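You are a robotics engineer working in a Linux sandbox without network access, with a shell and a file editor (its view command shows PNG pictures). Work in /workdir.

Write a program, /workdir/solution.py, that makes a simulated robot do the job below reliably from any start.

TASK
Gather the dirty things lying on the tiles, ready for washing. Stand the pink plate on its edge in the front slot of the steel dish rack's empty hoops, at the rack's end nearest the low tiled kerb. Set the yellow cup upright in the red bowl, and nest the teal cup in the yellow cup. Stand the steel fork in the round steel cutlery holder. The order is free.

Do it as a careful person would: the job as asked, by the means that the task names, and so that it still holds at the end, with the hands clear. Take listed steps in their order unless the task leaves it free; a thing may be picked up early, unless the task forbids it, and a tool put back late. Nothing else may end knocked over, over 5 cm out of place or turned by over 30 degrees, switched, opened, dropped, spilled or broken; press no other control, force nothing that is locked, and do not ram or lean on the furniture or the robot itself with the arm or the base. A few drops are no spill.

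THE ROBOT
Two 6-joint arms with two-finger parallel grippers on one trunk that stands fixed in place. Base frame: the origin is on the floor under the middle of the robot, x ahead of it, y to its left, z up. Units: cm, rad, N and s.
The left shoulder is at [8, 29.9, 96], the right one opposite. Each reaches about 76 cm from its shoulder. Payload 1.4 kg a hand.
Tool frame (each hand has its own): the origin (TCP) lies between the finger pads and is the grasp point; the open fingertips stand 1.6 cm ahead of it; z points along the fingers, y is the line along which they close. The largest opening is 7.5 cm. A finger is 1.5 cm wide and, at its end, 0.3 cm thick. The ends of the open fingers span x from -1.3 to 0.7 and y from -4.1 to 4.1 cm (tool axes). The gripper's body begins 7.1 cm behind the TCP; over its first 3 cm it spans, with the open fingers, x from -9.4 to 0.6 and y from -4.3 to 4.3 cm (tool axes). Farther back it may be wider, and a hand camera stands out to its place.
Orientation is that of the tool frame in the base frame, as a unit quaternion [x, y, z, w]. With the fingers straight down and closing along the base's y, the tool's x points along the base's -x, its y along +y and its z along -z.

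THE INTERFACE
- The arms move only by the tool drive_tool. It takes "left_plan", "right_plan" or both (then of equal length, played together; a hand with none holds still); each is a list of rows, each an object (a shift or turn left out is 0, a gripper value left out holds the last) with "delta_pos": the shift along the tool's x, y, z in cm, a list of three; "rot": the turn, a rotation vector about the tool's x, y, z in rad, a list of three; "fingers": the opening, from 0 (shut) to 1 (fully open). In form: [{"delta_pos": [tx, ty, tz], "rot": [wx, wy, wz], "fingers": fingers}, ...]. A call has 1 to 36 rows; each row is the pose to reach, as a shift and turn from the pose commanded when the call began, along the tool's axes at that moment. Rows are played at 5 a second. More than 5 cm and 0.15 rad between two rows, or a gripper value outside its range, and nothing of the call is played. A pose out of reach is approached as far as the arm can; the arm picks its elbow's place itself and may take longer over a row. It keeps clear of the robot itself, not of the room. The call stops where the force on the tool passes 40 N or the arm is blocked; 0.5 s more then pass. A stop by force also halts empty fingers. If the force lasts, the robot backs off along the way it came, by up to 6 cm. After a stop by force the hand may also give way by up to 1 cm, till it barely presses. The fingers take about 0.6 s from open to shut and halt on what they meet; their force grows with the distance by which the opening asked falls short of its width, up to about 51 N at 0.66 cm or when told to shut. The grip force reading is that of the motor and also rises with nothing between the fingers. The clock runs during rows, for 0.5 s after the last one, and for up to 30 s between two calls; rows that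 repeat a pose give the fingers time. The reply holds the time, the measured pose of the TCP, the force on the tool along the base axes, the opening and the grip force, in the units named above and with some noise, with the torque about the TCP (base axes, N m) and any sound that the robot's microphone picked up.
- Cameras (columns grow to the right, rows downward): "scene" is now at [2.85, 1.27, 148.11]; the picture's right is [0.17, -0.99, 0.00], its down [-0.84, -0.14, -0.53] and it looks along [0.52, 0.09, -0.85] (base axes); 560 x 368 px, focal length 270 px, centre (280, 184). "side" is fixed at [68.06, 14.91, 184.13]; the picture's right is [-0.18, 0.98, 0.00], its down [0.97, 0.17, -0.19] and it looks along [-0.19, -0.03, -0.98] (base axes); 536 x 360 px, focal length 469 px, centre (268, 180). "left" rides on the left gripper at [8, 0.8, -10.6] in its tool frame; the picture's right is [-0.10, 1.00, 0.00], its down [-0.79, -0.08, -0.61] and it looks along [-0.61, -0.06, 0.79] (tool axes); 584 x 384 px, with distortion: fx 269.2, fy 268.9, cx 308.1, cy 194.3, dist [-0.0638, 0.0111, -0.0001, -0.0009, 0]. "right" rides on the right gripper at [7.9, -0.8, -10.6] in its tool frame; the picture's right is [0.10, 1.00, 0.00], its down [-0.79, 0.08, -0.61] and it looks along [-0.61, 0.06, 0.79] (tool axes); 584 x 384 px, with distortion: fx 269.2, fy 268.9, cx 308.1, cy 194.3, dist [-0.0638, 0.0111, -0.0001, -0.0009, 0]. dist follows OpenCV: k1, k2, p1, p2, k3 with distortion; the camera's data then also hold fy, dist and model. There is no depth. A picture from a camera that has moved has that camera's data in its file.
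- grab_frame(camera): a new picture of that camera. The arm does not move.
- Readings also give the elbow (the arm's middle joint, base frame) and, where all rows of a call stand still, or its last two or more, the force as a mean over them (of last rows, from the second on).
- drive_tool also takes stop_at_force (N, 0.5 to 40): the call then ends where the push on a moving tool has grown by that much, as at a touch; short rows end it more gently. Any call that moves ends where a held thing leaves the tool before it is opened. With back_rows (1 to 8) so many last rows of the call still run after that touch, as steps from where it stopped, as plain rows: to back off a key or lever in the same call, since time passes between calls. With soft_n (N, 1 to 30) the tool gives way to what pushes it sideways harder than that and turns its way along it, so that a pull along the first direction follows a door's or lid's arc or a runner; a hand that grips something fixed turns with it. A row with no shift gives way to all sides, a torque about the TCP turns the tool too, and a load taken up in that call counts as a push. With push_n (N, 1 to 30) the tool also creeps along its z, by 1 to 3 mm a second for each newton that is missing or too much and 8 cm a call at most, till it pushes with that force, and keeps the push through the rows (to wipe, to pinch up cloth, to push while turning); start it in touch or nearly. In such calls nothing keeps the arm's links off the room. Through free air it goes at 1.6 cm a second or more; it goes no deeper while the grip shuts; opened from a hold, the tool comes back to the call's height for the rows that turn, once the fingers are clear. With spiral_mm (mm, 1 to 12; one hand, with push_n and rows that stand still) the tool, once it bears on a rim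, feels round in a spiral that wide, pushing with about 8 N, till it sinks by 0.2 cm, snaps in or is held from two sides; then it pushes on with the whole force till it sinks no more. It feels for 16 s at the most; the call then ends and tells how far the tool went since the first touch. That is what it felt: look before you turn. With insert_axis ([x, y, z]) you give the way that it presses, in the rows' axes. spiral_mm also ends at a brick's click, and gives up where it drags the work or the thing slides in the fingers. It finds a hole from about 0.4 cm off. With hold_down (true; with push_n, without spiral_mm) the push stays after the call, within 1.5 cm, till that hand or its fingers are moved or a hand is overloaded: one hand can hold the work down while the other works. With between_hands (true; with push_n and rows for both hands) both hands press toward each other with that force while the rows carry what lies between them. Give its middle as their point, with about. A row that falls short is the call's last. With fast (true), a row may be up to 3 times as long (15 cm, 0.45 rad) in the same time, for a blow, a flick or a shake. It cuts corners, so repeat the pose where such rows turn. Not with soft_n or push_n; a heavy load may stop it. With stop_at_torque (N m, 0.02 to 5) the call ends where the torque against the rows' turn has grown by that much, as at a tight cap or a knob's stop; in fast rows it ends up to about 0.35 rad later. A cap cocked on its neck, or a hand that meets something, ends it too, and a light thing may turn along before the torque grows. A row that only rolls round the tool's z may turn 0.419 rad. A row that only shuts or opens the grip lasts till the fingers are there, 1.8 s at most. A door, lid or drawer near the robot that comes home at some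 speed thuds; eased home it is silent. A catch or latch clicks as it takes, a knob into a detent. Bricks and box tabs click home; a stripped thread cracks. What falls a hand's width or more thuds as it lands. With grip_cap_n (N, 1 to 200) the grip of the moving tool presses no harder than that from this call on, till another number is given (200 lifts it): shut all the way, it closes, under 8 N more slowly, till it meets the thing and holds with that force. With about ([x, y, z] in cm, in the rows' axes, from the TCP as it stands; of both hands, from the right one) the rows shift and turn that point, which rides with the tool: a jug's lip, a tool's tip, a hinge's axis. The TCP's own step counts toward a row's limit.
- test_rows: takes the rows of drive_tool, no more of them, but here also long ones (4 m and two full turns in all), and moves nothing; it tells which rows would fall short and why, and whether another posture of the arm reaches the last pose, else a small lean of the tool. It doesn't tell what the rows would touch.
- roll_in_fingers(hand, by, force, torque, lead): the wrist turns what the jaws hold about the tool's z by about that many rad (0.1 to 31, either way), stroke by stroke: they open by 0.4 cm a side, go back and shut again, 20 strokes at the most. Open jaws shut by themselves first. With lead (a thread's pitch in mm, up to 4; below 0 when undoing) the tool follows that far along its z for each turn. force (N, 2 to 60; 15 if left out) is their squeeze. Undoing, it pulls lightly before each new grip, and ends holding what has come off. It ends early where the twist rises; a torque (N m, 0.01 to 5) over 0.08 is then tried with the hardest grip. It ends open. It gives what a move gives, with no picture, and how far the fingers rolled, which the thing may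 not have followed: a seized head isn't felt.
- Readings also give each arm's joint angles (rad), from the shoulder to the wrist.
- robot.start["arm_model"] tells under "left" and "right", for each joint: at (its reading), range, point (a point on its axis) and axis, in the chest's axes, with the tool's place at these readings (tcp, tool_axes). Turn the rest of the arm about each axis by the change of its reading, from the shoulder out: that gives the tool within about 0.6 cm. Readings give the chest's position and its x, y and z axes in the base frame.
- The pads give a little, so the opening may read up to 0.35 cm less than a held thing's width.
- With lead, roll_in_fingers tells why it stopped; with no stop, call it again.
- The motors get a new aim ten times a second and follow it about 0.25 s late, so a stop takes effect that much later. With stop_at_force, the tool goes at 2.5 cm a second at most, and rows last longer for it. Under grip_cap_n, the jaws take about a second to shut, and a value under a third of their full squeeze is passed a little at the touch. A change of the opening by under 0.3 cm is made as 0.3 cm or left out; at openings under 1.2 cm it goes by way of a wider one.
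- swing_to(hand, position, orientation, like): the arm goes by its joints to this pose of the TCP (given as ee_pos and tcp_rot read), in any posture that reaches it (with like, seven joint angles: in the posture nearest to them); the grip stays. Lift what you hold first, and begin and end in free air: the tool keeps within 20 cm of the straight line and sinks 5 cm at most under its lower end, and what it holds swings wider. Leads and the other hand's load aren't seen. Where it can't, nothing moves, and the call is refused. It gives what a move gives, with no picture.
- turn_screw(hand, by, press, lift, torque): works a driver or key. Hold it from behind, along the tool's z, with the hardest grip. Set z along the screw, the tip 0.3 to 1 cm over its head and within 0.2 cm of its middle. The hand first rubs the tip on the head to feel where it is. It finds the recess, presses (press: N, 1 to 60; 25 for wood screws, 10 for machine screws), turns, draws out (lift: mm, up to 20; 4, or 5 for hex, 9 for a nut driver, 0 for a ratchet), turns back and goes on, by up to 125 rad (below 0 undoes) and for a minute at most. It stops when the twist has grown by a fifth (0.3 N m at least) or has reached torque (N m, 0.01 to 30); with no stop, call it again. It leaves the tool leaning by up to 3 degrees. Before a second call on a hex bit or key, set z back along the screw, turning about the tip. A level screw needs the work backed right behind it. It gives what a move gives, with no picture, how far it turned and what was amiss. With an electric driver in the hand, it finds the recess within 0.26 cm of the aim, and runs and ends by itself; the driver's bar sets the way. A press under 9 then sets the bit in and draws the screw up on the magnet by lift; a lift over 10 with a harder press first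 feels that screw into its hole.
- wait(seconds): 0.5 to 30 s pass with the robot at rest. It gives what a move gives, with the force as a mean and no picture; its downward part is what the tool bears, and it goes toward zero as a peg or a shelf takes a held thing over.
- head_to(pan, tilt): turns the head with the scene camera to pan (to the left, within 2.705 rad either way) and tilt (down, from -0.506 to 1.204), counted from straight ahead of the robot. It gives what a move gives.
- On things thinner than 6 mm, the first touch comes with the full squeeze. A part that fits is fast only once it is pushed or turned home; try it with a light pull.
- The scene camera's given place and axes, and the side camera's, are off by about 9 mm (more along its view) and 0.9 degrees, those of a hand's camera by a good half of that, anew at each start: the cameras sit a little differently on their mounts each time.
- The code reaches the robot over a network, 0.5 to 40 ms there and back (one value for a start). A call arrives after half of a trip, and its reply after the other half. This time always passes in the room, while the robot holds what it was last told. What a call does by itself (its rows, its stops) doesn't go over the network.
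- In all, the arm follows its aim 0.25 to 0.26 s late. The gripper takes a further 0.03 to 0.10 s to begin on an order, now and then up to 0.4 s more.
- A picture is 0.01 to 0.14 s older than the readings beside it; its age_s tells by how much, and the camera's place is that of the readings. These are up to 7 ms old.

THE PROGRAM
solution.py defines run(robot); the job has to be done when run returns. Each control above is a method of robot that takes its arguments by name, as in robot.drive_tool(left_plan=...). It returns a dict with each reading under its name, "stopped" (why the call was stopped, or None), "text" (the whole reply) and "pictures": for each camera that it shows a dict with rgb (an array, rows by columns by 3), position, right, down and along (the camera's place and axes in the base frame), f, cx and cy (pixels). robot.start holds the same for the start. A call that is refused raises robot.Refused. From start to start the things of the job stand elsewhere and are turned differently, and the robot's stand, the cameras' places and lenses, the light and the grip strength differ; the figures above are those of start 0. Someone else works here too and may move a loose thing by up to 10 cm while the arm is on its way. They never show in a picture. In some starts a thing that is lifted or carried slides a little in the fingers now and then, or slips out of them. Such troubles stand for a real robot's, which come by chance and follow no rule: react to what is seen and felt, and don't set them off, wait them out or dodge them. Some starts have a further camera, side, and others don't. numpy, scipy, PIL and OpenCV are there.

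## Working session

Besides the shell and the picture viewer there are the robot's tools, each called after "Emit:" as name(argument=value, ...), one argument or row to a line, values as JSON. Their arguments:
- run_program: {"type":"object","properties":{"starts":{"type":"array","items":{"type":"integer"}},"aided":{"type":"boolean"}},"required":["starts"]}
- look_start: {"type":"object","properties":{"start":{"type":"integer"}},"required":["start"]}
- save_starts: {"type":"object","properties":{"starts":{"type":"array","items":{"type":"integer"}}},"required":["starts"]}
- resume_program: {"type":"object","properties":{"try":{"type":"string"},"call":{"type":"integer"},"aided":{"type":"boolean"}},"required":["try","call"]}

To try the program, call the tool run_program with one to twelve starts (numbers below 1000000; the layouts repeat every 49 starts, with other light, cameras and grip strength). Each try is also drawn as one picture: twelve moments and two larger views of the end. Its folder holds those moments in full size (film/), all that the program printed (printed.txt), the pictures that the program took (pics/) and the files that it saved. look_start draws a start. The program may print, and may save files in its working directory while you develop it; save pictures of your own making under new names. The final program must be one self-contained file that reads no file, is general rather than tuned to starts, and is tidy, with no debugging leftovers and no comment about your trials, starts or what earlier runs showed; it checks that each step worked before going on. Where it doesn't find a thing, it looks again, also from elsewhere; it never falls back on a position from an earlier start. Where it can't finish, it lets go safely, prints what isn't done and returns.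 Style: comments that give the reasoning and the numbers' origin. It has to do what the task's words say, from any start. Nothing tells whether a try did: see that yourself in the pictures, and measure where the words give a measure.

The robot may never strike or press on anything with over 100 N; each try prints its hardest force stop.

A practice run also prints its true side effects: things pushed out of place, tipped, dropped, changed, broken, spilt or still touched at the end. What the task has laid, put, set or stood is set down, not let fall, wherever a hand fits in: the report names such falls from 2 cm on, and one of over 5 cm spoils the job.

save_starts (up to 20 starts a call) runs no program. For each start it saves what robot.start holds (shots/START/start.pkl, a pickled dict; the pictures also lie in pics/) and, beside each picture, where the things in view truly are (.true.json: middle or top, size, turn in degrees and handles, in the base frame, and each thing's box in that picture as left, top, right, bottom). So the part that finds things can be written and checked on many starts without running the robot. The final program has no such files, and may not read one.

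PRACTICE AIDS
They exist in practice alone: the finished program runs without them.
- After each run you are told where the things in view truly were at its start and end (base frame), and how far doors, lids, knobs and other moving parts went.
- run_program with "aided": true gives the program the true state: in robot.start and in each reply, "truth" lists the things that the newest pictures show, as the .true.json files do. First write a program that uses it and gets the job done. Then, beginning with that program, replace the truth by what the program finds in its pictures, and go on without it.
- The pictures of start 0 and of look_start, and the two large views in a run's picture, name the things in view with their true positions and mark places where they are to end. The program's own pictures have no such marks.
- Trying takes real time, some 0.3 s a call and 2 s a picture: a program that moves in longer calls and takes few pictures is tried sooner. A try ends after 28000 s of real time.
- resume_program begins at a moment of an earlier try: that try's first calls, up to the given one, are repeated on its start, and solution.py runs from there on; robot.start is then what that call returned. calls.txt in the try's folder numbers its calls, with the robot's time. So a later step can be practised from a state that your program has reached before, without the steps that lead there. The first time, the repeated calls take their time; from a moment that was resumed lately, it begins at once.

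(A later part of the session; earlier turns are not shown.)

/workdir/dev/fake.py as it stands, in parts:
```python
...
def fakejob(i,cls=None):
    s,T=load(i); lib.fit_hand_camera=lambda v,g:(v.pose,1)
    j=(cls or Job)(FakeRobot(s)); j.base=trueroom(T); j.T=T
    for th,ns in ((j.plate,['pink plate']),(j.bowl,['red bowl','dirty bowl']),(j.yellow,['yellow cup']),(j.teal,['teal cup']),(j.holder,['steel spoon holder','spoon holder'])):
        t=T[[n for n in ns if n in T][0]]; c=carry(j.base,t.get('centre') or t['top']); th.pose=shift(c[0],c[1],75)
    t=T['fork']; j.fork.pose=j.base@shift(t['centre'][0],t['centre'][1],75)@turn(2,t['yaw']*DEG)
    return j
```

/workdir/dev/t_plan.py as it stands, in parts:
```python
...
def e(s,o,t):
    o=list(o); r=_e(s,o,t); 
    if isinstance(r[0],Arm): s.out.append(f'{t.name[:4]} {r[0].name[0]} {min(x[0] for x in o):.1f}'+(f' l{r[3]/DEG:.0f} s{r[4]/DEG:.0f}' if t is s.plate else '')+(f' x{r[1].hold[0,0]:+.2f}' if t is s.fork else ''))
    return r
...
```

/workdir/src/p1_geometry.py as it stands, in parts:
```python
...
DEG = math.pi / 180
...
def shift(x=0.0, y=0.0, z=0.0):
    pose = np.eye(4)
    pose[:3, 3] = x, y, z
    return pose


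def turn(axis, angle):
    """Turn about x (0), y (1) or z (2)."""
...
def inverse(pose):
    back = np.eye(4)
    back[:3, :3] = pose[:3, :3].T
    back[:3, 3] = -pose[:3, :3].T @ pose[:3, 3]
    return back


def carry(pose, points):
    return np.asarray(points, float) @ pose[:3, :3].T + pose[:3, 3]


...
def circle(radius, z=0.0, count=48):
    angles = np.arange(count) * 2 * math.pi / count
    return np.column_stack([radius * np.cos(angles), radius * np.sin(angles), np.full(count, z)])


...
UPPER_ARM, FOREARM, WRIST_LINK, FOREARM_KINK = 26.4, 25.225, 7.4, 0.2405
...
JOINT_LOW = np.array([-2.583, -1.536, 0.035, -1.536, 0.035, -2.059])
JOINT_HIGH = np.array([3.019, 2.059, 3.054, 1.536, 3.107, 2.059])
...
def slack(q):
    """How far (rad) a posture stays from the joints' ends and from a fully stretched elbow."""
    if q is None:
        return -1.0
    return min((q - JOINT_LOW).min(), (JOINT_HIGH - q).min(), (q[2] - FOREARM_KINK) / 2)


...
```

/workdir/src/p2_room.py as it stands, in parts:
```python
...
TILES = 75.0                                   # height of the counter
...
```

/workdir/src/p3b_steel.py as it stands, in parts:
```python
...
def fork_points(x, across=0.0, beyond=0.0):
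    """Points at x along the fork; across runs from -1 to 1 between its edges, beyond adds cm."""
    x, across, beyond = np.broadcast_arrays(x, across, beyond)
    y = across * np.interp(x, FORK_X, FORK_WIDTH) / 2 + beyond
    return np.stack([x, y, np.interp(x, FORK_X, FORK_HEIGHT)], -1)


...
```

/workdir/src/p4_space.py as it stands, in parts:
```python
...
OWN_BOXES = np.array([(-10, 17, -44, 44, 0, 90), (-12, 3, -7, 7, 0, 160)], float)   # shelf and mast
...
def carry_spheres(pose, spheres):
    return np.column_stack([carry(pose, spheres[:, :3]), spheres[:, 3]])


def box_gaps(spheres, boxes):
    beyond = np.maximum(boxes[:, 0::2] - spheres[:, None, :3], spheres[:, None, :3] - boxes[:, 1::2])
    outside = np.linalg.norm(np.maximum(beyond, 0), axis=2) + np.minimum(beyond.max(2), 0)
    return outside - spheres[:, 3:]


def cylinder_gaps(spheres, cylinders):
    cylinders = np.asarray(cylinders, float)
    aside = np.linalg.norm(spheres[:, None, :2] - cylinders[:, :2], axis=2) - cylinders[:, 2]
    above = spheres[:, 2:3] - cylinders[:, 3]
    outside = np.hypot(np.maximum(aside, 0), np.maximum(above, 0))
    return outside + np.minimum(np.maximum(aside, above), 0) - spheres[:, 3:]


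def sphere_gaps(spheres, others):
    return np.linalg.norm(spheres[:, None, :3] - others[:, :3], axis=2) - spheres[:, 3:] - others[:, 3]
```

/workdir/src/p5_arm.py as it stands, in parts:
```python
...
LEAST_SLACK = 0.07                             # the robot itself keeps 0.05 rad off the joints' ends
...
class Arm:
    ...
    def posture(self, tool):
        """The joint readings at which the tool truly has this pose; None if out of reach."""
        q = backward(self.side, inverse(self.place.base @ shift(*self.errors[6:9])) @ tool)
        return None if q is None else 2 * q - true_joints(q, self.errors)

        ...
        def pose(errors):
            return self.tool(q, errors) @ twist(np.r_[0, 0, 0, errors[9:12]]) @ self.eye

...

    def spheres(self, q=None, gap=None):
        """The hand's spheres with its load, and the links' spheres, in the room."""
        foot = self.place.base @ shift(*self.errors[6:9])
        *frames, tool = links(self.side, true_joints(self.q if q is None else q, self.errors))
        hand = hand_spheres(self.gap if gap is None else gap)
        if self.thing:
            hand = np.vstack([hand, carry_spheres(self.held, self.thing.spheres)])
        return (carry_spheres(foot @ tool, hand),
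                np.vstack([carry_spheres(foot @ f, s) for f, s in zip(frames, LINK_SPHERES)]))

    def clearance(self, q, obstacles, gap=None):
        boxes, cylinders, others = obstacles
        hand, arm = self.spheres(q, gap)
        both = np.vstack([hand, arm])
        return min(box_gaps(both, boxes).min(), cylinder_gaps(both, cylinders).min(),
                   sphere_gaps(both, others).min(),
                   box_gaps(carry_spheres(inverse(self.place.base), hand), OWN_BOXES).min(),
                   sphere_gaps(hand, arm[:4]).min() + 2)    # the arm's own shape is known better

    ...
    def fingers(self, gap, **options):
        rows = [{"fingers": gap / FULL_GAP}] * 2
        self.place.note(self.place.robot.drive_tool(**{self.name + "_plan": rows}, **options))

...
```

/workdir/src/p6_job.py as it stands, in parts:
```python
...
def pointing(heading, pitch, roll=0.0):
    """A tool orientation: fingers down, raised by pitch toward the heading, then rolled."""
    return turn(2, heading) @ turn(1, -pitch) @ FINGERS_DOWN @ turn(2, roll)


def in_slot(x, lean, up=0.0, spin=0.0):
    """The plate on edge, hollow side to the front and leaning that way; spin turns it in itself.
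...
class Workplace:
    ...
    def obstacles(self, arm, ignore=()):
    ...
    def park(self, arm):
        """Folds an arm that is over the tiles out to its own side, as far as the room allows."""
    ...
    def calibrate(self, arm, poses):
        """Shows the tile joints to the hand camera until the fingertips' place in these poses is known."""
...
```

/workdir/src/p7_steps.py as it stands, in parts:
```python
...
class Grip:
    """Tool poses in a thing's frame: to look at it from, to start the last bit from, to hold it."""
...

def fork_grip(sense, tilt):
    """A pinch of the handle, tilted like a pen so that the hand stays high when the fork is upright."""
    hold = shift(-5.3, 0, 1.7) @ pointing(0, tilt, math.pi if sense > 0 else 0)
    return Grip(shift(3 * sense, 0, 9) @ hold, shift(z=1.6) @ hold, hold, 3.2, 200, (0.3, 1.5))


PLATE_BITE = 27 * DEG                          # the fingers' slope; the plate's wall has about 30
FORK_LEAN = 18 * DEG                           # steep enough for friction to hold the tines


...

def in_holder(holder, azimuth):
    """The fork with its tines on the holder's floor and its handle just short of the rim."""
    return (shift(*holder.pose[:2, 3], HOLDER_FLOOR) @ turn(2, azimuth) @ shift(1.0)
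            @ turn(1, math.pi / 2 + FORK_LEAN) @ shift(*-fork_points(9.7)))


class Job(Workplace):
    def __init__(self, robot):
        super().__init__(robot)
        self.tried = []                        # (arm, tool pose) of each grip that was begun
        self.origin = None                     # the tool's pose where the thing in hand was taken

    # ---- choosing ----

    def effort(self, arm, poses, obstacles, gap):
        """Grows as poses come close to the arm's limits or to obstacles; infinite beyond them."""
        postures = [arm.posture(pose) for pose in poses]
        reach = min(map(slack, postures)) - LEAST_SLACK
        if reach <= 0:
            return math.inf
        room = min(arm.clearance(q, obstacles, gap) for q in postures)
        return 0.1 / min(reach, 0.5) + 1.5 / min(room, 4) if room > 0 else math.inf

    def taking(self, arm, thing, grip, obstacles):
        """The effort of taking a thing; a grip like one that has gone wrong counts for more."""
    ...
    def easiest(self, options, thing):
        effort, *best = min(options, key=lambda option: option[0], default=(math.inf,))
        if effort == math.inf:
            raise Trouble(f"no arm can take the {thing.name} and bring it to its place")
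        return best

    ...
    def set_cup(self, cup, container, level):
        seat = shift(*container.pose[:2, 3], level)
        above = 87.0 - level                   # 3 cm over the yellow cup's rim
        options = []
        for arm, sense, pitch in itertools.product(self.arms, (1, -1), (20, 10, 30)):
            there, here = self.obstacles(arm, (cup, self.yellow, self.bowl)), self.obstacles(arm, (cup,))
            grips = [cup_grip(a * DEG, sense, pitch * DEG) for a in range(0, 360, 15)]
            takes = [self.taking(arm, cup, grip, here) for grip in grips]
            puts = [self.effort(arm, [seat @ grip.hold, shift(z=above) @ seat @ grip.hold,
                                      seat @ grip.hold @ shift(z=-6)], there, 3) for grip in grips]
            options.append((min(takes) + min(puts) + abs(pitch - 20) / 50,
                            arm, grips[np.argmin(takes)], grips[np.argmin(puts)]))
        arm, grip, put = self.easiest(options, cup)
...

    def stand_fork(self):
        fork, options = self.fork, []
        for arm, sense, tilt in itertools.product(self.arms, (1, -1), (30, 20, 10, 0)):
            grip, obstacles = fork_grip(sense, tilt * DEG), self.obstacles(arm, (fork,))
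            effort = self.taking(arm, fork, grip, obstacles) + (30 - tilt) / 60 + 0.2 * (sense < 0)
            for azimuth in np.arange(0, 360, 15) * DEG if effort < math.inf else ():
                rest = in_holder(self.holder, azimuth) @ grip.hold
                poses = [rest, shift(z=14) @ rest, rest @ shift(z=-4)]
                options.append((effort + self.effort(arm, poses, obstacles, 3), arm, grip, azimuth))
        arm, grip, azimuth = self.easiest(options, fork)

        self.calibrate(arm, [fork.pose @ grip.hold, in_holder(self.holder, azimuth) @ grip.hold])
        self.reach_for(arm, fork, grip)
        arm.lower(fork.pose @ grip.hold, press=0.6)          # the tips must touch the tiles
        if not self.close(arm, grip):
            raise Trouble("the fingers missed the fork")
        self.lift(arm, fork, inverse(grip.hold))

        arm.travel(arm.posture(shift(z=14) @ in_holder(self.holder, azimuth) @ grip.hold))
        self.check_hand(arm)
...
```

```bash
            a=rng.uniform(0,6.3); P=shift(*rng.uniform(5,10)*np.array([math.cos(a),math.sin(a)]))@th.pose; pts=carry(P,th.points)
            if -56<P[0,3] and pts[:,0].max()<-13 and pts[:,1].max()<23 and np.linalg.norm(pts[:,:2]-(-36,-63),axis=1).min()>16 and all(np.linalg.norm(pts[:,:2]-o.pose[:2,3],axis=1).min()>getattr(o,'radius',1)+1 and np.linalg.norm(P[:2,3]-o.pose[:2,3])>6 for o in j.things if o is not th): j.out.append(f'[{th.name} {P[:2,3].round()}]'); th.pose=P; break
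    for st,th in ((j.set_yellow,j.yellow),(j.nest_teal,j.teal),(j.rack_plate,j.plate),(j.stand_fork,j.fork)):
        try:
            j.searching=True
            for a in j.arms: j.park(a)
            j.searching=False
            st(); j.placed.add(th)
        except Trouble as t:
            j.out.append(f'!!{th.name}: {t}')
            try: j.recover()
            except Trouble as t: j.out.append(f'!!!{t}')
    try:
        for a in j.arms: j.park(a)
    except Trouble as t: j.out.append(f'!!!{t}')
    return f'{i} '+' | '.join(j.out)+f' rows {j.robot.rows} looks {j.looks} {time.time()-t0:.0f}s'
if __name__=='__main__':
    from multiprocessing import Pool
    seed=int(sys.argv[1]); L=[int(a) for a in sys.argv[2:]] or range(40)
    with Pool(2) as p:
        for r in p.starmap(go,[(i,seed) for i in L]): print(r)
E
cd dev && export OMP_NUM_THREADS=1 && time python3 t_plan.py 0
```

```text
0 yell l 1.6 | teal l 1.2 | !!pink plate: no arm can take the pink plate and bring it to its place | !!fork: no arm can take the fork and bring it to its place rows 303 looks 6 1s
1 yell r 1.9 | teal l 1.2 | pink l 2.1 l35 s0 | !!pink plate: no arm can take the pink plate and bring it to its place | fork r 6.5 x+0.94 | !!!the right arm has no free way rows 636 looks 21 5s
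2 yell r 1.3 | teal r 1.1 | pink r 2.3 l40 s0 | !!pink plate: no arm can take the pink plate and bring it to its place | fork r 3.6 x+0.94 rows 417 looks 11 2s
3 yell l 1.2 | teal l 1.1 | pink l 2.2 l35 s10 | !!pink plate: no arm can take the pink plate and bring it to its place | fork r 1.7 x+0.87 rows 592 looks 19 4s
4 yell r 1.3 | teal r 1.1 | pink l 3.8 l45 s20 | !!pink plate: no arm can take the pink plate and bring it to its place | !!fork: no arm can take the fork and bring it to its place rows 403 looks 13 2s
5 yell l 1.5 | teal l 1.1 | pink l 4.3 l35 s20 | !!pink plate: no arm can take the pink plate and bring it to its place | fork l 2.1 x+0.94 rows 511 looks 15 2s
6 yell r 1.5 | teal l 1.1 | pink l 2.7 l35 s10 | !!pink plate: no arm can take the pink plate and bring it to its place | !!fork: no arm can take the fork and bring it to its place rows 404 looks 16 3s
7 yell r 1.5 | teal r 1.2 | pink l 4.2 l35 s40 | !!pink plate: no arm can take the pink plate and bring it to its place | !!fork: no arm can take the fork and bring it to its place rows 474 looks 13 5s
8 yell l 1.5 | teal l 1.1 | pink l 2.4 l40 s0 | !!pink plate: no arm can take the pink plate and bring it to its place | !!fork: no arm can take the fork and bring it to its place rows 437 looks 12 2s
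9 yell l 1.6 | teal l 1.2 | pink l 4.1 l35 s10 | !!pink plate: no arm can take the pink plate and bring it to its place | !!fork: no arm can take the fork and bring it to its place rows 369 looks 7 1s
10 yell l 1.7 | teal l 1.2 | pink l 5.8 l40 s0 | !!pink plate: no arm can take the pink plate and bring it to its place | !!fork: no arm can take the fork and bring it to its place rows 359 looks 6 1s
11 yell l 1.3 | teal l 1.1 | pink l 3.2 l35 s0 | !!pink plate: no arm can take the pink plate and bring it to its place | !!fork: no arm can take the fork and bring it to its place rows 332 looks 8 2s
12 yell l 1.4 | teal l 1.1 | !!pink plate: no arm can take the pink plate and bring it to its place | !!fork: no arm can take the fork and bring it to its place rows 265 looks 5 1s
13 !!yellow cup: no arm can take the yellow cup and bring it to its place | !!teal cup: the yellow cup is not in the bowl yet | !!pink plate: no arm can take the pink plate and bring it to its place | !!fork: no arm can take the fork and bring it to its place rows 26 looks 0 0s
14 yell l 1.2 | teal l 1.1 | pink l 4.7 l35 s10 | !!pink plate: no arm can take the pink plate and bring it to its place | !!fork: no arm can take the fork and bring it to its place rows 403 looks 11 2s
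15 yell l 1.5 | teal l 1.2 | pink l 1.9 l35 s0 | !!pink plate: no arm can take the pink plate and bring it to its place | !!fork: no arm can take the fork and bring it to its place rows 390 looks 7 2s
16 yell l 1.2 | teal l 1.1 | pink l 2.0 l35 s0 | !!pink plate: no arm can take the pink plate and bring it to its place | fork l 2.8 x+0.87 rows 466 looks 14 2s
17 yell l 1.4 | teal l 1.2 | !!pink plate: no arm can take the pink plate and bring it to its place | !!fork: no arm can take the fork and bring it to its place rows 279 looks 5 1s
18 yell l 1.3 | teal l 1.2 | !!pink plate: no arm can take the pink plate and bring it to its place | !!fork: no arm can take the fork and bring it to its place rows 294 looks 5 1s
19 yell l 1.5 | teal l 1.1 | pink l 2.2 l35 s20 | !!pink plate: no arm can take the pink plate and bring it to its place | !!fork: no arm can take the fork and bring it to its place rows 442 looks 11 2s
20 yell l 2.1 | teal l 1.2 | pink l 2.5 l35 s30 | !!pink plate: no arm can take the pink plate and bring it to its place | fork r 1.7 x+0.87 rows 611 looks 20 3s
21 yell l 1.4 | teal l 1.1 | pink l 2.2 l35 s0 | !!pink plate: no arm can take the pink plate and bring it to its place | !!fork: no arm can take the fork and bring it to its place rows 336 looks 7 1s
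22 yell l 1.4 | teal l 1.1 | pink l 2.1 l35 s10 | !!pink plate: no arm can take the pink plate and bring it to its place | fork r 2.2 x+0.94 | !!!the right arm has no free way rows 526 looks 18 3s
23 yell l 1.5 | teal l 1.2 | pink l 1.8 l35 s0 | !!pink plate: no arm can take the pink plate and bring it to its place | fork r 2.8 x-0.87 rows 531 looks 14 2s
24 yell l 1.4 | teal l 1.1 | pink l 2.3 l40 s0 | !!pink plate: no arm can take the pink plate and bring it to its place | fork r 2.6 x+0.94 rows 542 looks 15 3s
25 yell l 1.2 | teal l 1.1 | pink l 2.8 l40 s10 | !!pink plate: no arm can take the pink plate and bring it to its place | !!fork: no arm can take the fork and bring it to its place rows 402 looks 10 2s
26 yell r 1.8 | teal l 1.2 | pink l 4.3 l35 s20 | !!pink plate: no arm can take the pink plate and bring it to its place | fork r 2.9 x+0.94 | !!!the right arm has no free way rows 627 looks 19 5s
27 yell r 1.6 | teal r 1.2 | !!teal cup: the right arm cannot reach | !!pink plate: no arm can take the pink plate and bring it to its place | fork r 1.7 x+0.87 rows 423 looks 11 2s
28 yell l 1.5 | teal l 1.1 | pink l 3.5 l40 s0 | !!pink plate: no arm can take the pink plate and bring it to its place | fork r 1.8 x+0.87 rows 525 looks 19 3s
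29 yell l 1.4 | teal r 1.6 | !!pink plate: no arm can take the pink plate and bring it to its place | fork r 1.7 x+0.87 rows 460 looks 11 2s
30 yell l 1.4 | teal l 1.1 | pink l 1.9 l35 s10 | !!pink plate: no arm can take the pink plate and bring it to its place | fork l 3.2 x+0.94 rows 569 looks 15 3s
31 yell r 1.2 | teal r 1.1 | pink r 2.4 l40 s0 | !!pink plate: no arm can take the pink plate and bring it to its place | fork r 2.1 x+0.94 rows 443 looks 13 2s
32 yell l 1.5 | teal l 1.1 | pink l 5.5 l40 s10 | !!pink plate: no arm can take the pink plate and bring it to its place | fork r 2.2 x+0.87 rows 564 looks 17 2s
33 yell l 1.5 | teal l 1.1 | pink l 2.9 l40 s10 | !!pink plate: no arm can take the pink plate and bring it to its place | !!fork: no arm can take the fork and bring it to its place rows 403 looks 12 2s
34 yell r 1.1 | teal r 1.1 | pink r 1.8 l35 s0 | !!pink plate: no arm can take the pink plate and bring it to its place | !!fork: no arm can take the fork and bring it to its place rows 414 looks 12 2s
35 yell l 1.4 | teal l 1.1 | pink l 4.9 l35 s0 | !!pink plate: no arm can take the pink plate and bring it to its place | fork r 9.8 x+0.94 rows 498 looks 16 2s
36 yell r 1.4 | teal l 1.2 | pink l 2.4 l35 s0 | !!pink plate: no arm can take the pink plate and bring it to its place | !!fork: no arm can take the fork and bring it to its place rows 417 looks 12 2s
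37 yell l 1.6 | teal r 1.4 | pink l 12.1 l35 s20 | !!pink plate: no arm can take the pink plate and bring it to its place | fork r 1.8 x+0.87 rows 509 looks 12 2s
38 yell l 1.4 | teal l 1.1 | pink l 3.9 l35 s0 | !!pink plate: no arm can take the pink plate and bring it to its place | fork r 3.8 x+0.94 | !!!the right arm has no free way rows 488 looks 13 3s
39 yell r 1.4 | teal l 1.2 | pink l 2.4 l35 s10 | !!pink plate: no arm can take the pink plate and bring it to its place | !!fork: no arm can take the fork and bring it to its place rows 455 looks 11 2s
real	0m46.261s
user	1m28.104s
sys	0m0.226s
```

```bash
cd /workdir && python3 - <<'E'
p='src/p5_arm.py'; s=open(p).read()
s=s.replace("def spheres(self, q=None, gap=None):","def spheres(self, q=None, gap=None, loaded=True):").replace("        if self.thing:\n            hand =","        if self.thing and loaded:\n            hand =")
s=s.replace("def clearance(self, q, obstacles, gap=None):","def clearance(self, q, obstacles, gap=None, loaded=True):").replace("hand, arm = self.spheres(q, gap)","hand, arm = self.spheres(q, gap, loaded)")
open(p,'w').write(s)
p='src/p7_steps.py'; s=open(p).read()
s=s.replace("room = min(arm.clearance(q, obstacles, gap) for q in postures)","room = min(arm.clearance(q, obstacles, gap, loaded=False) for q in postures)")
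open(p,'w').write(s)
E
cd dev; cat > t_fork.py <<'E'
from fake import *
for i in range(40):
    j=fakejob(i)
    for a in j.arms: j.park(a)
    j.searching=False; j.yellow.pose=shift(z=1)@j.bowl.pose; j.teal.pose=shift(z=5.5)@j.bowl.pose; j.plate.pose=in_slot(-.5,0)
    out=[]
    for arm in j.arms:
        o=j.obstacles(arm,(j.fork,))
        for sense in (1,-1):
            r=''
            for tilt in (30,15,0,-15,-30):
                g=fork_grip(sense,tilt*DEG); P=j.fork.pose
                s=[slack(arm.posture(p))>.07 for p in (P@g.hold,P@g.hover)]
                t=j.taking(arm,j.fork,g,o)<9
                pl=min(j.effort(arm,[R,shift(z=14)@R,R@shift(z=-4)],o,3) for R in [in_holder(j.holder,a*DEG)@g.hold for a in range(0,360,15)])<9
                r+=('T' if t else 'c' if all(s) else 'h' if s[0] else '.')+('P' if pl else '.')+' '
            out.append(r)
    F=inverse(j.base)@j.fork.pose
    print('%2d'%i,'| '.join(out),F[:2,3].round(),'%.0f'%(math.atan2(F[1,0],F[0,0])/DEG),carry(inverse(j.base),j.holder.pose[:3,3])[:2].round())
E
python3 t_fork.py
```

```text
 0 .P .P .. .. .. | .. .. .. .. .. | .P .P .. h. h. | .. .. h. h. T.  [ 55. -11.] 115 [69.  5.]
 1 .P .P .. T. c. | .. .. .. .. .. | cP T. T. T. c. | .. c. T. T. c.  [ 25. -14.] 134 [ 47. -23.]
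 2 .. .. .. .. .. | .. .. .. .. .. | .P T. T. T. T. | .. .. .. .. ..  [ 30. -52.] 110 [ 51. -62.]
 3 .P .P .. T. T. | .P .. .. .. .. | TP T. T. h. .. | T. T. T. T. T.  [ 28. -11.] 103 [ 48. -10.]
 4 .P .P .. .. .. | .. .. .. .. .. | cP T. T. T. T. | .. .. .. .. h.  [ 29. -37.] 110 [ 49. -32.]
 5 TP TP T. h. h. | T. T. T. h. .. | .. .. .. .. .. | .. .. .. .. ..  [54. 12.] -97 [68. 25.]
 6 .P .P .. .. .. | .. .. .. .. .. | cP T. T. T. T. | .. c. T. T. T.  [ 27. -23.] 106 [ 47. -28.]
 7 .P .P .. .. c. | .. .. .. .. .. | .P .. .. .. .. | .P c. c. c. c.  [ 23. -19.] 66 [ 46. -21.]
 8 .P .P T. T. T. | .P .. .. .. .. | cP c. T. T. T. | cP c. T. T. T.  [28. -6.] 137 [ 46. -14.]
 9 hP .P .. .. .. | c. T. T. T. T. | .P .. T. T. T. | .. .. .. .. ..  [35.  1.] -92 [ 55. -13.]
10 .P .P .. .. .. | c. c. T. T. .. | .P .P h. h. h. | .. h. h. h. T.  [43.  7.] -45 [71. 10.]
11 hP cP c. T. T. | .. c. T. T. T. | .P c. c. T. T. | .. .. .. .. ..  [32. -5.] -155 [51. -5.]
12 .P .P .. .. .. | .. .. .. .. .. | .P .P .. .. .. | .. .. .. .. ..  [60. -1.] -150 [67. 16.]
13 .. .P .. .. .. | T. .. .. .. .. | TP TP T. T. h. | T. T. T. T. T.  [ 51. -14.] -54 [ 73. -12.]
14 .P h. c. T. T. | hP h. T. T. T. | .P .. .. .. .. | cP c. T. T. c.  [ 32. -13.] 33 [49. -5.]
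15 .P .P .. .. .. | c. c. c. c. h. | cP c. c. c. c. | cP c. c. c. c.  [25. -6.] -31 [ 47. -15.]
16 TP T. T. T. T. | .P .. .. .. h. | .P .P .. .. .. | T. T. T. c. ..  [25. 13.] 83 [50.  8.]
17 .P .P .. .. .. | .. .. .. .. .. | .P .P .. h. h. | .. .. h. c. T.  [ 55. -12.] -75 [71.  2.]
18 .P .P .. .. T. | .. .. .. .. .. | .P .P .. .. T. | .. .. .. .. ..  [52. -2.] 166 [68. 14.]
19 .P .P .. .. .. | .. .. .. .. .. | cP c. T. T. T. | h. c. T. T. T.  [ 34. -19.] 114 [ 48. -14.]
20 .P .P .. .. .. | T. c. .. .. .. | TP T. T. h. .. | T. T. T. T. T.  [ 36. -21.] -44 [ 54. -10.]
21 .P .P T. T. T. | .. .. h. T. T. | .P .. .. .. .. | c. T. T. T. T.  [ 31. -10.] 53 [53. -4.]
22 .P .P T. T. T. | .. .. .. .. .. | TP T. T. T. T. | T. T. T. T. T.  [28. -4.] 138 [50. -7.]
23 .P cP T. T. T. | .. .. .. .. .. | .P .. .. .. .. | TP T. T. T. T.  [27. -1.] 90 [ 51. -11.]
24 .P .P .. .. .. | .. .. .. .. .. | hP T. T. T. T. | .P .. .. .. ..  [ 32. -20.] -141 [ 51. -20.]
25 .P cP T. T. T. | .. .. .. .. .. | .P .P .. .. .. | T. T. T. T. T.  [30. -1.] 79 [56.  0.]
26 .P .P .. .. .. | .. .. .. .. .. | cP T. T. .. .. | TP T. T. T. c.  [ 36. -23.] 69 [ 51. -16.]
27 .P .P .. .. .. | .. .. .. .. .. | TP T. T. T. T. | TP T. T. T. T.  [ 31. -23.] 96 [ 52. -21.]
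28 .P .P .. T. T. | .P .. .. .. .. | TP T. T. h. .. | TP T. T. T. T.  [33. -5.] 102 [52. -4.]
29 .P .P .. .. .. | T. .. .. .. .. | TP TP T. T. h. | T. T. T. T. T.  [ 50. -13.] -51 [67.  2.]
30 cP TP T. T. T. | h. T. T. T. T. | .P T. T. T. T. | .P .. .. .. ..  [ 31. -13.] -147 [ 52. -11.]
31 .. .. .. .. .. | .. .. .. .. .. | TP T. T. T. T. | .P .. .. h. h.  [ 30. -32.] 115 [ 52. -49.]
32 .P .P .. .. .. | T. T. T. T. .. | TP T. T. T. T. | .P .. .. .. ..  [28. -9.] -80 [ 48. -10.]
33 .P .P .. .. .. | c. c. c. T. T. | cP c. T. T. T. | cP c. c. T. T.  [32.  4.] -26 [54. -8.]
34 .. .. .. .. .. | .. .. .. .. .. | cP .. h. .. .. | .P c. c. c. c.  [  9. -47.] -121 [ 22. -66.]
35 .P .P .. .. .. | c. T. T. T. h. | .P T. T. T. T. | .P .. .. .. ..  [28. -6.] -97 [ 48. -14.]
36 cP .P .. .. .. | .. .. .. .. .. | .P .. .. .. .. | .P c. c. c. c.  [ 27. -27.] -12 [ 45. -24.]
37 .P .P .. .. .. | T. c. .. .. .. | TP TP T. T. T. | T. T. T. T. T.  [ 48. -13.] -61 [68.  1.]
38 .P .P .. .. .. | T. T. c. .. .. | .P T. T. T. T. | .P .. .. .. ..  [ 38. -13.] -105 [ 50. -11.]
39 .P .P .. .. c. | .. .. .. .. .. | cP c. h. .. .. | cP c. c. c. c.  [ 20. -18.] 79 [ 42. -26.]
```

```bash
cd /workdir/dev; cat > t_fork2.py <<'E'
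from fake import *
def why(j,arm,P,o,gap=3):
    q=arm.posture(P)
    if q is None: return 'far'
    if slack(q)<.07:
        m=np.r_[q-JOINT_LOW,JOINT_HIGH-q,(q[2]-FOREARM_KINK)/2]; k=m.argmin(); return 'far' if k==12 else f'q{k%6}{"-+"[k//6]}'
    h,a=arm.spheres(q,gap); b=np.vstack([h,a])
    G=dict(box=box_gaps(b,o[0]),cyl=cylinder_gaps(b,o[1]),oth=sphere_gaps(b,o[2]),own=box_gaps(carry_spheres(inverse(j.base),h),OWN_BOXES),slf=sphere_gaps(h,a[:4])+2)
    n=min(G,key=lambda k:G[k].min()); i,k=np.unravel_index(G[n].argmin(),G[n].shape)
    return f'{n}{k}s{i}:{G[n].min():.1f}'
if __name__=='__main__':
  for i in (3,7,12,13,34):
    j=fakejob(i)
    for a in j.arms: j.park(a)
    j.searching=False; j.yellow.pose=shift(z=1)@j.bowl.pose; j.teal.pose=shift(z=5.5)@j.bowl.pose; j.plate.pose=in_slot(-.5,0)
    print('start',i)
    for arm in j.arms[1:]:
        o=j.obstacles(arm,(j.fork,))
        for sense in (1,-1):
            print(' pick',arm.name,sense,[why(j,arm,shift(z=2)@j.fork.pose@fork_grip(sense,t*DEG).hold,o) for t in (30,15,0,-15,-30)])
            for tilt in (15,):
                g=fork_grip(sense,tilt*DEG)
                for up in (0,14): print('   ',up,' '.join(why(j,arm,shift(z=up)@in_holder(j.holder,a*DEG)@g.hold,o) for a in range(0,360,20)))
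E
python3 t_fork2.py
```

```text
start 3
 pick right 1 ['box0s0:2.1', 'box0s0:2.0', 'box0s0:2.0', 'box0s0:2.1', 'q5+']
    0 far far far far far far far q3- q3- q3- q3- q3- q3- q3- far far far far
    14 far far far far far far far q3- cyl5s33:11.2 cyl5s33:11.2 cyl5s33:11.2 cyl0s33:10.9 cyl0s33:7.2 q3- far far far far
 pick right -1 ['box0s10:2.3', 'box0s10:2.1', 'box0s10:2.0', 'box0s10:2.1', 'box0s0:2.1']
    0 far far far far far far far q3- q5+ q5+ q5+ q5- q5- q3- far far far far
    14 far far far far far far far q3- q5+ q5+ q5+ q5- q5- q3- far far far far
start 7
 pick right 1 ['q2+', 'own0s20:-4.2', 'q5+', 'q5+', 'q5+']
    0 far far far far far far q3+ q3- q3- q3- q3- q3- q3- q3+ q3+ far far far
    14 far far far far far far q3+ q3- cyl5s33:11.2 own0s33:11.0 cyl5s33:11.2 cyl5s33:11.2 cyl0s33:8.3 q3+ far far far far
 pick right -1 ['own0s33:-4.1', 'own0s33:-3.3', 'own0s33:-2.1', 'own0s33:0.2', 'own0s4:1.4']
    0 far far far far far far q3+ q3- q5+ q5+ q5- q5- q5- q3+ far far far far
    14 far far far far far far q3+ q5+ q5+ q5+ q5- q5- q5- q3+ q3+ far far far
start 12
 pick right 1 ['far', 'far', 'far', 'far', 'far']
    0 far far far far far far far box0s33:2.7 box0s33:2.7 box0s33:2.7 box0s33:2.7 far far far far far far far
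    14 far far far far far far far cyl5s33:11.2 cyl5s33:11.2 cyl5s33:11.2 cyl5s33:11.2 far far far far far far far
 pick right -1 ['far', 'far', 'far', 'far', 'q5+']
    0 far far far far far far far q5+ q5+ q5- q5- far far far far far far far
    14 far far far far far far far q5+ q5+ q5- q5- far far far far far far far
start 13
 pick right 1 ['box0s0:2.1', 'box0s0:2.1', 'box0s0:2.1', 'box0s0:2.1', 'box0s0:2.3']
    0 far far far far far box0s33:2.7 box0s33:2.7 box0s33:2.7 box0s33:2.7 box0s33:2.7 box0s33:2.7 far far far far far far far
    14 far far far far far far cyl5s33:11.2 cyl5s33:11.2 cyl5s33:11.2 cyl5s33:11.2 cyl0s33:9.6 far far far far far far far
 pick right -1 ['cyl1s33:1.3', 'box0s10:2.1', 'box0s10:2.1', 'box0s10:2.1', 'box0s10:2.1']
    0 far far far far far far q5+ q5+ q5- q5- q5- far far far far far far far
    14 far far far far far q5+ q5+ q5+ q5- q5- q5- far far far far far far far
start 34
 pick right 1 ['own0s4:-7.3', 'own0s4:-6.6', 'own0s5:-6.7', 'q5-', 'q5-']
    0 far far far far q3+ q3- q3- q3- q3- q3- q3- q3+ q3+ far far far far far
    14 far far far far q3+ q3- own0s33:9.0 own0s33:5.4 own0s33:6.3 own0s33:9.5 cyl0s33:8.0 q3+ q3+ far far far far far
 pick right -1 ['own0s14:-6.3', 'own0s17:-5.4', 'own0s17:-4.3', 'own0s10:-3.3', 'own0s10:-3.6']
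    0 far far far far q3+ q3- q5+ q5+ q5- q5- q5- q3+ q3+ far far far far far
    14 far far far far q3+ q3- q5+ q5+ q5- q5- q5- q3+ q3+ far far far far far
```

```bash
cd /workdir && python3 - <<'E'
p='src/p7_steps.py'; s=open(p).read()
a=s.index("def fork_grip("); b=s.index("PLATE_BITE = ")
s=s[:a]+'''def fork_grip(x, facing, tilt, aside):
    """A pinch at x along the fork with the tips on the tiles, tilted along and across it."""
    hold = (shift(x, 0, 0.2) @ turn(0, aside) @ pointing(0, tilt, math.pi if facing > 0 else 0)
            @ shift(z=-1.5))
    # The hand camera sees what is less than 6 cm to its side of the fingers.
    unseen = carry(inverse(shift(z=7) @ hold), fork_points(np.array([-9.0, 9.0])))[:, 0].max() - 6
    hover = shift(facing * max(0, unseen) / math.cos(tilt), 0, 7) @ hold
    return Grip(hover, shift(z=2) @ hold, hold, 3.2, 200, (0.12, 1.5))


'''+s[b:]
s=s.replace("FORK_LEAN = 18 * DEG                           # steep enough for friction to hold the tines\n","")
a=s.index("def in_holder("); b=s.index("class Job(")
s=s[:a]+'''def in_holder(end, azimuth, lean, roll):
    """The fork in the holder's frame, one end on the floor and leaning just short of the rim."""
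    foot, neck = fork_points(np.array([9.7, -1.5]) * end)
    way = neck - foot
    upright = turn(1, math.atan2(way[2], way[0]) - math.pi / 2) @ shift(*-foot)
    x = min(1.5, 2.8 - (HOLDER_TOP - HOLDER_FLOOR) * math.tan(lean))
    return (turn(2, azimuth) @ shift(x, 0, HOLDER_FLOOR - TILES) @ turn(1, lean) @ turn(2, roll) @ upright)


'''+s[b:]
a=s.index("    def stand_fork("); b=s.index("        self.calibrate(arm, [fork.pose")
s=s[:a]+'''    def holder_options(self, arm, grip):
        """Efforts of standing the fork in the holder, by preference with its dirty end down."""
        boxes, cylinders, others = self.obstacles(arm, (self.fork, self.holder))
        rim = carry(self.holder.pose, circle(HOLDER_RIM, HOLDER_TOP - TILES, 24))
        obstacles = (boxes, np.vstack([cylinders, (*self.holder.pose[:2, 3], 5, HOLDER_TOP - 6)]),
                     np.vstack([others, np.column_stack([rim, np.full(len(rim), 0.2)])]))
        for end, azimuth, lean, roll in itertools.product((1, -1), range(0, 360, 20), (18, 28), range(0, 360, 45)):
            inside = in_holder(end, azimuth * DEG, lean * DEG, roll * DEG)
            rest = self.holder.pose @ inside @ grip.hold
            if rest[2, 2] < 0:
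                effort = self.effort(arm, [rest, shift(z=14) @ rest, rest @ shift(z=-4)], obstacles, 3)
                yield effort + 0.8 * (end < 0) + (lean - 18) / 50 + 0.3 * (roll % 180 != 0), inside

    def stand_fork(self):
        fork, takes, options = self.fork, [], []
        for arm in self.arms:
            obstacles = self.obstacles(arm, (fork,))
            for x, facing, tilt, aside in itertools.product(
                    (-4.5, -2, 0.5), (1, -1), range(-30, 31, 15), (0, -20, 20)):
                grip = fork_grip(x, facing, tilt * DEG, aside * DEG)
                takes.append((self.taking(arm, fork, grip, obstacles) + abs(aside) / 25, arm, grip))
        for effort, arm, grip in sorted(takes, key=lambda take: take[0]):
            if effort + 0.6 < min((option[0] for option in options), default=math.inf):
                more, inside = min(self.holder_options(arm, grip), key=lambda option: option[0])
                options.append((effort + more, arm, grip, inside))
        arm, grip, inside = self.easiest(options, fork)

'''+s[b:]
s=s.replace("in_holder(self.holder, azimuth) @","self.holder.pose @ inside @")
s=s.replace('''        postures = [arm.posture(pose) for pose in poses]
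        reach = min(map(slack, postures)) - LEAST_SLACK
        if reach <= 0:
            return math.inf
''','''        postures = list(itertools.takewhile(lambda q: slack(q) > LEAST_SLACK, map(arm.posture, poses)))
        if len(postures) < len(poses):
            return math.inf
        reach = min(map(slack, postures)) - LEAST_SLACK
''')
s=s.replace("(1, -1), (20, 10, 30)):","(1, -1), (20, 10, 30, 42)):")
open(p,'w').write(s)
p='dev/t_plan.py'; s=open(p).read()
s=s.replace("""f' x{r[1].hold[0,0]:+.2f}'""","""f' x{carry(r[1].hold,(0,0,1.5))[0]:.1f} f{np.sign(r[1].hold[0,0]):+.0f} t{math.asin(r[1].hold[0,2])/DEG:.0f} s{math.asin(r[1].hold[1,2])/DEG:.0f} {"tines" if r[2][2,0]<0 else "handle"}'""")
s=s.replace("f'!!{th.name}: {t}'","f'!!{th.name}: {str(t)[:40]}'")
open(p,'w').write(s)
E
cd dev && export OMP_NUM_THREADS=1 && time python3 t_plan.py 0
```

```text
0 yell l 1.6 | teal l 1.2 | !!pink plate: no arm can take the pink plate and bring | fork r 3.5 x-4.5 f+1 t30 s-17 tines rows 489 looks 13 3s
1 yell l 1.8 | teal l 1.2 | pink l 2.1 l35 s0 | fork r 1.9 x-4.5 f+1 t15 s0 tines rows 593 looks 14 4s
2 yell r 1.3 | teal r 1.1 | pink r 2.3 l40 s0 | fork r 1.9 x-4.5 f+1 t0 s0 tines rows 494 looks 11 3s
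3 yell l 1.2 | teal l 1.1 | pink l 2.2 l35 s10 | fork r 1.9 x-4.5 f+1 t30 s0 tines rows 667 looks 19 6s
4 yell r 1.3 | teal r 1.1 | pink l 3.8 l45 s20 | !!pink plate: the left arm has no free way | fork r 1.9 x-4.5 f+1 t0 s0 tines rows 557 looks 19 5s
5 yell l 1.5 | teal l 1.1 | pink l 4.3 l35 s20 | fork l 2.3 x-4.5 f+1 t15 s0 tines rows 555 looks 15 3s
6 yell r 1.5 | teal l 1.1 | pink l 2.7 l35 s10 | fork r 2.0 x-4.5 f+1 t0 s0 tines rows 604 looks 20 5s
7 yell r 1.5 | teal r 1.2 | pink l 4.2 l35 s40 | fork r 3.4 x0.5 f-1 t-15 s0 handle rows 649 looks 16 8s
8 yell l 1.5 | teal l 1.1 | pink l 2.4 l40 s0 | fork r 3.0 x-4.5 f+1 t0 s0 tines rows 687 looks 19 6s
9 yell l 1.6 | teal l 1.2 | pink l 4.1 l35 s10 | fork r 2.0 x-4.5 f+1 t0 s0 tines rows 563 looks 13 4s
10 yell l 1.7 | teal l 1.2 | pink l 5.8 l40 s0 | fork r 6.0 x-4.5 f+1 t0 s20 tines rows 628 looks 14 4s
11 yell l 1.3 | teal l 1.1 | pink l 3.2 l35 s0 | fork l 3.1 x-4.5 f+1 t0 s20 tines rows 514 looks 11 6s
12 yell l 1.4 | teal l 1.1 | !!pink plate: no arm can take the pink plate and bring | fork l 10.5 x0.5 f-1 t-30 s17 handle rows 401 looks 10 2s
13 yell l 1.8 | teal r 1.4 | !!pink plate: no arm can take the pink plate and bring | fork r 1.8 x-4.5 f+1 t30 s0 tines rows 496 looks 12 3s
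14 yell l 1.2 | teal l 1.1 | pink l 4.7 l35 s10 | fork l 3.4 x-4.5 f+1 t-15 s0 tines | !!fork: the left arm has no free way rows 593 looks 12 8s
15 yell l 1.5 | teal l 1.2 | pink l 1.9 l35 s0 | fork r 3.4 x0.5 f-1 t-15 s0 handle rows 604 looks 14 5s
16 yell l 1.2 | teal l 1.1 | pink l 2.0 l35 s0 | fork l 2.2 x-4.5 f+1 t0 s0 tines rows 561 looks 14 5s
17 yell l 1.4 | teal l 1.2 | !!pink plate: no arm can take the pink plate and bring | fork r 3.4 x-4.5 f+1 t30 s17 tines rows 460 looks 12 3s
18 yell l 1.3 | teal l 1.2 | !!pink plate: no arm can take the pink plate and bring | !!fork: no arm can take the fork and bring it to rows 294 looks 5 2s
19 yell l 1.5 | teal l 1.1 | pink l 2.2 l35 s20 | fork r 2.0 x-4.5 f+1 t0 s0 tines rows 687 looks 18 5s
20 yell l 1.6 | teal l 1.2 | pink l 2.5 l35 s30 | fork r 2.1 x-4.5 f+1 t30 s0 tines rows 653 looks 18 5s
21 yell l 1.4 | teal l 1.1 | pink l 2.2 l35 s0 | fork l 2.9 x-4.5 f+1 t-15 s0 tines rows 562 looks 10 8s
22 yell l 1.4 | teal l 1.1 | pink l 2.1 l35 s10 | fork r 1.9 x-4.5 f+1 t15 s0 tines rows 625 looks 18 4s
23 yell l 1.5 | teal l 1.2 | pink l 1.8 l35 s0 | fork l 1.9 x-4.5 f+1 t0 s0 tines rows 565 looks 10 3s
24 yell l 1.4 | teal l 1.1 | pink l 2.3 l40 s0 | fork r 1.9 x-4.5 f+1 t0 s0 tines | !!!the right arm has no free way rows 571 looks 14 4s
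25 yell l 1.2 | teal l 1.1 | pink l 2.8 l40 s10 | fork l 1.9 x-4.5 f+1 t0 s0 tines rows 604 looks 13 5s
26 yell l 1.7 | teal l 1.2 | pink l 4.3 l35 s20 | fork r 2.9 x0.5 f+1 t30 s0 tines rows 622 looks 14 6s
27 yell r 1.6 | teal r 1.2 | !!teal cup: the right arm cannot reach | !!pink plate: no arm can take the pink plate and bring | fork r 1.9 x-4.5 f+1 t15 s0 tines rows 415 looks 11 4s
28 yell l 1.5 | teal l 1.1 | pink l 3.5 l40 s0 | fork r 2.1 x-4.5 f+1 t30 s0 tines rows 599 looks 19 5s
29 yell l 1.4 | teal r 1.6 | !!pink plate: no arm can take the pink plate and bring | fork r 1.9 x-4.5 f+1 t30 s0 tines rows 472 looks 11 3s
30 yell l 1.4 | teal l 1.1 | pink l 1.9 l35 s10 | fork r 1.9 x-4.5 f+1 t0 s0 tines | !!!the right arm has no free way rows 640 looks 19 5s
31 yell r 1.2 | teal r 1.1 | pink r 2.4 l40 s0 | fork r 1.9 x-4.5 f+1 t15 s0 tines rows 511 looks 13 4s
32 yell l 1.5 | teal l 1.1 | pink l 5.5 l40 s10 | fork r 1.9 x-4.5 f+1 t0 s0 tines rows 643 looks 18 5s
33 yell l 1.5 | teal l 1.1 | pink l 2.9 l40 s10 | fork r 2.5 x-4.5 f+1 t0 s0 tines rows 675 looks 18 5s
34 yell r 1.1 | teal r 1.1 | pink r 1.8 l35 s0 | fork r 6.3 x0.5 f-1 t-30 s0 handle rows 557 looks 15 3s
35 yell l 1.4 | teal l 1.1 | pink l 4.9 l35 s0 | fork r 1.9 x-4.5 f+1 t0 s0 tines rows 543 looks 16 4s
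36 yell r 1.4 | teal l 1.2 | pink l 2.4 l35 s0 | fork r 4.9 x0.5 f-1 t-15 s0 handle rows 587 looks 16 4s
37 yell l 1.6 | teal r 1.4 | pink l 12.1 l35 s20 | fork r 1.9 x-4.5 f+1 t30 s0 tines rows 579 looks 13 4s
38 yell l 1.4 | teal l 1.1 | pink l 3.9 l35 s0 | !!pink plate: the left arm has no free way | fork r 2.1 x-4.5 f+1 t0 s0 tines | !!!the right arm has no free way rows 489 looks 14 4s
39 yell r 1.4 | teal l 1.2 | pink l 2.4 l35 s10 | fork r 6.2 x0.5 f-1 t-15 s19 handle rows 612 looks 14 4s
real	1m31.289s
user	2m58.662s
sys	0m0.158s
```

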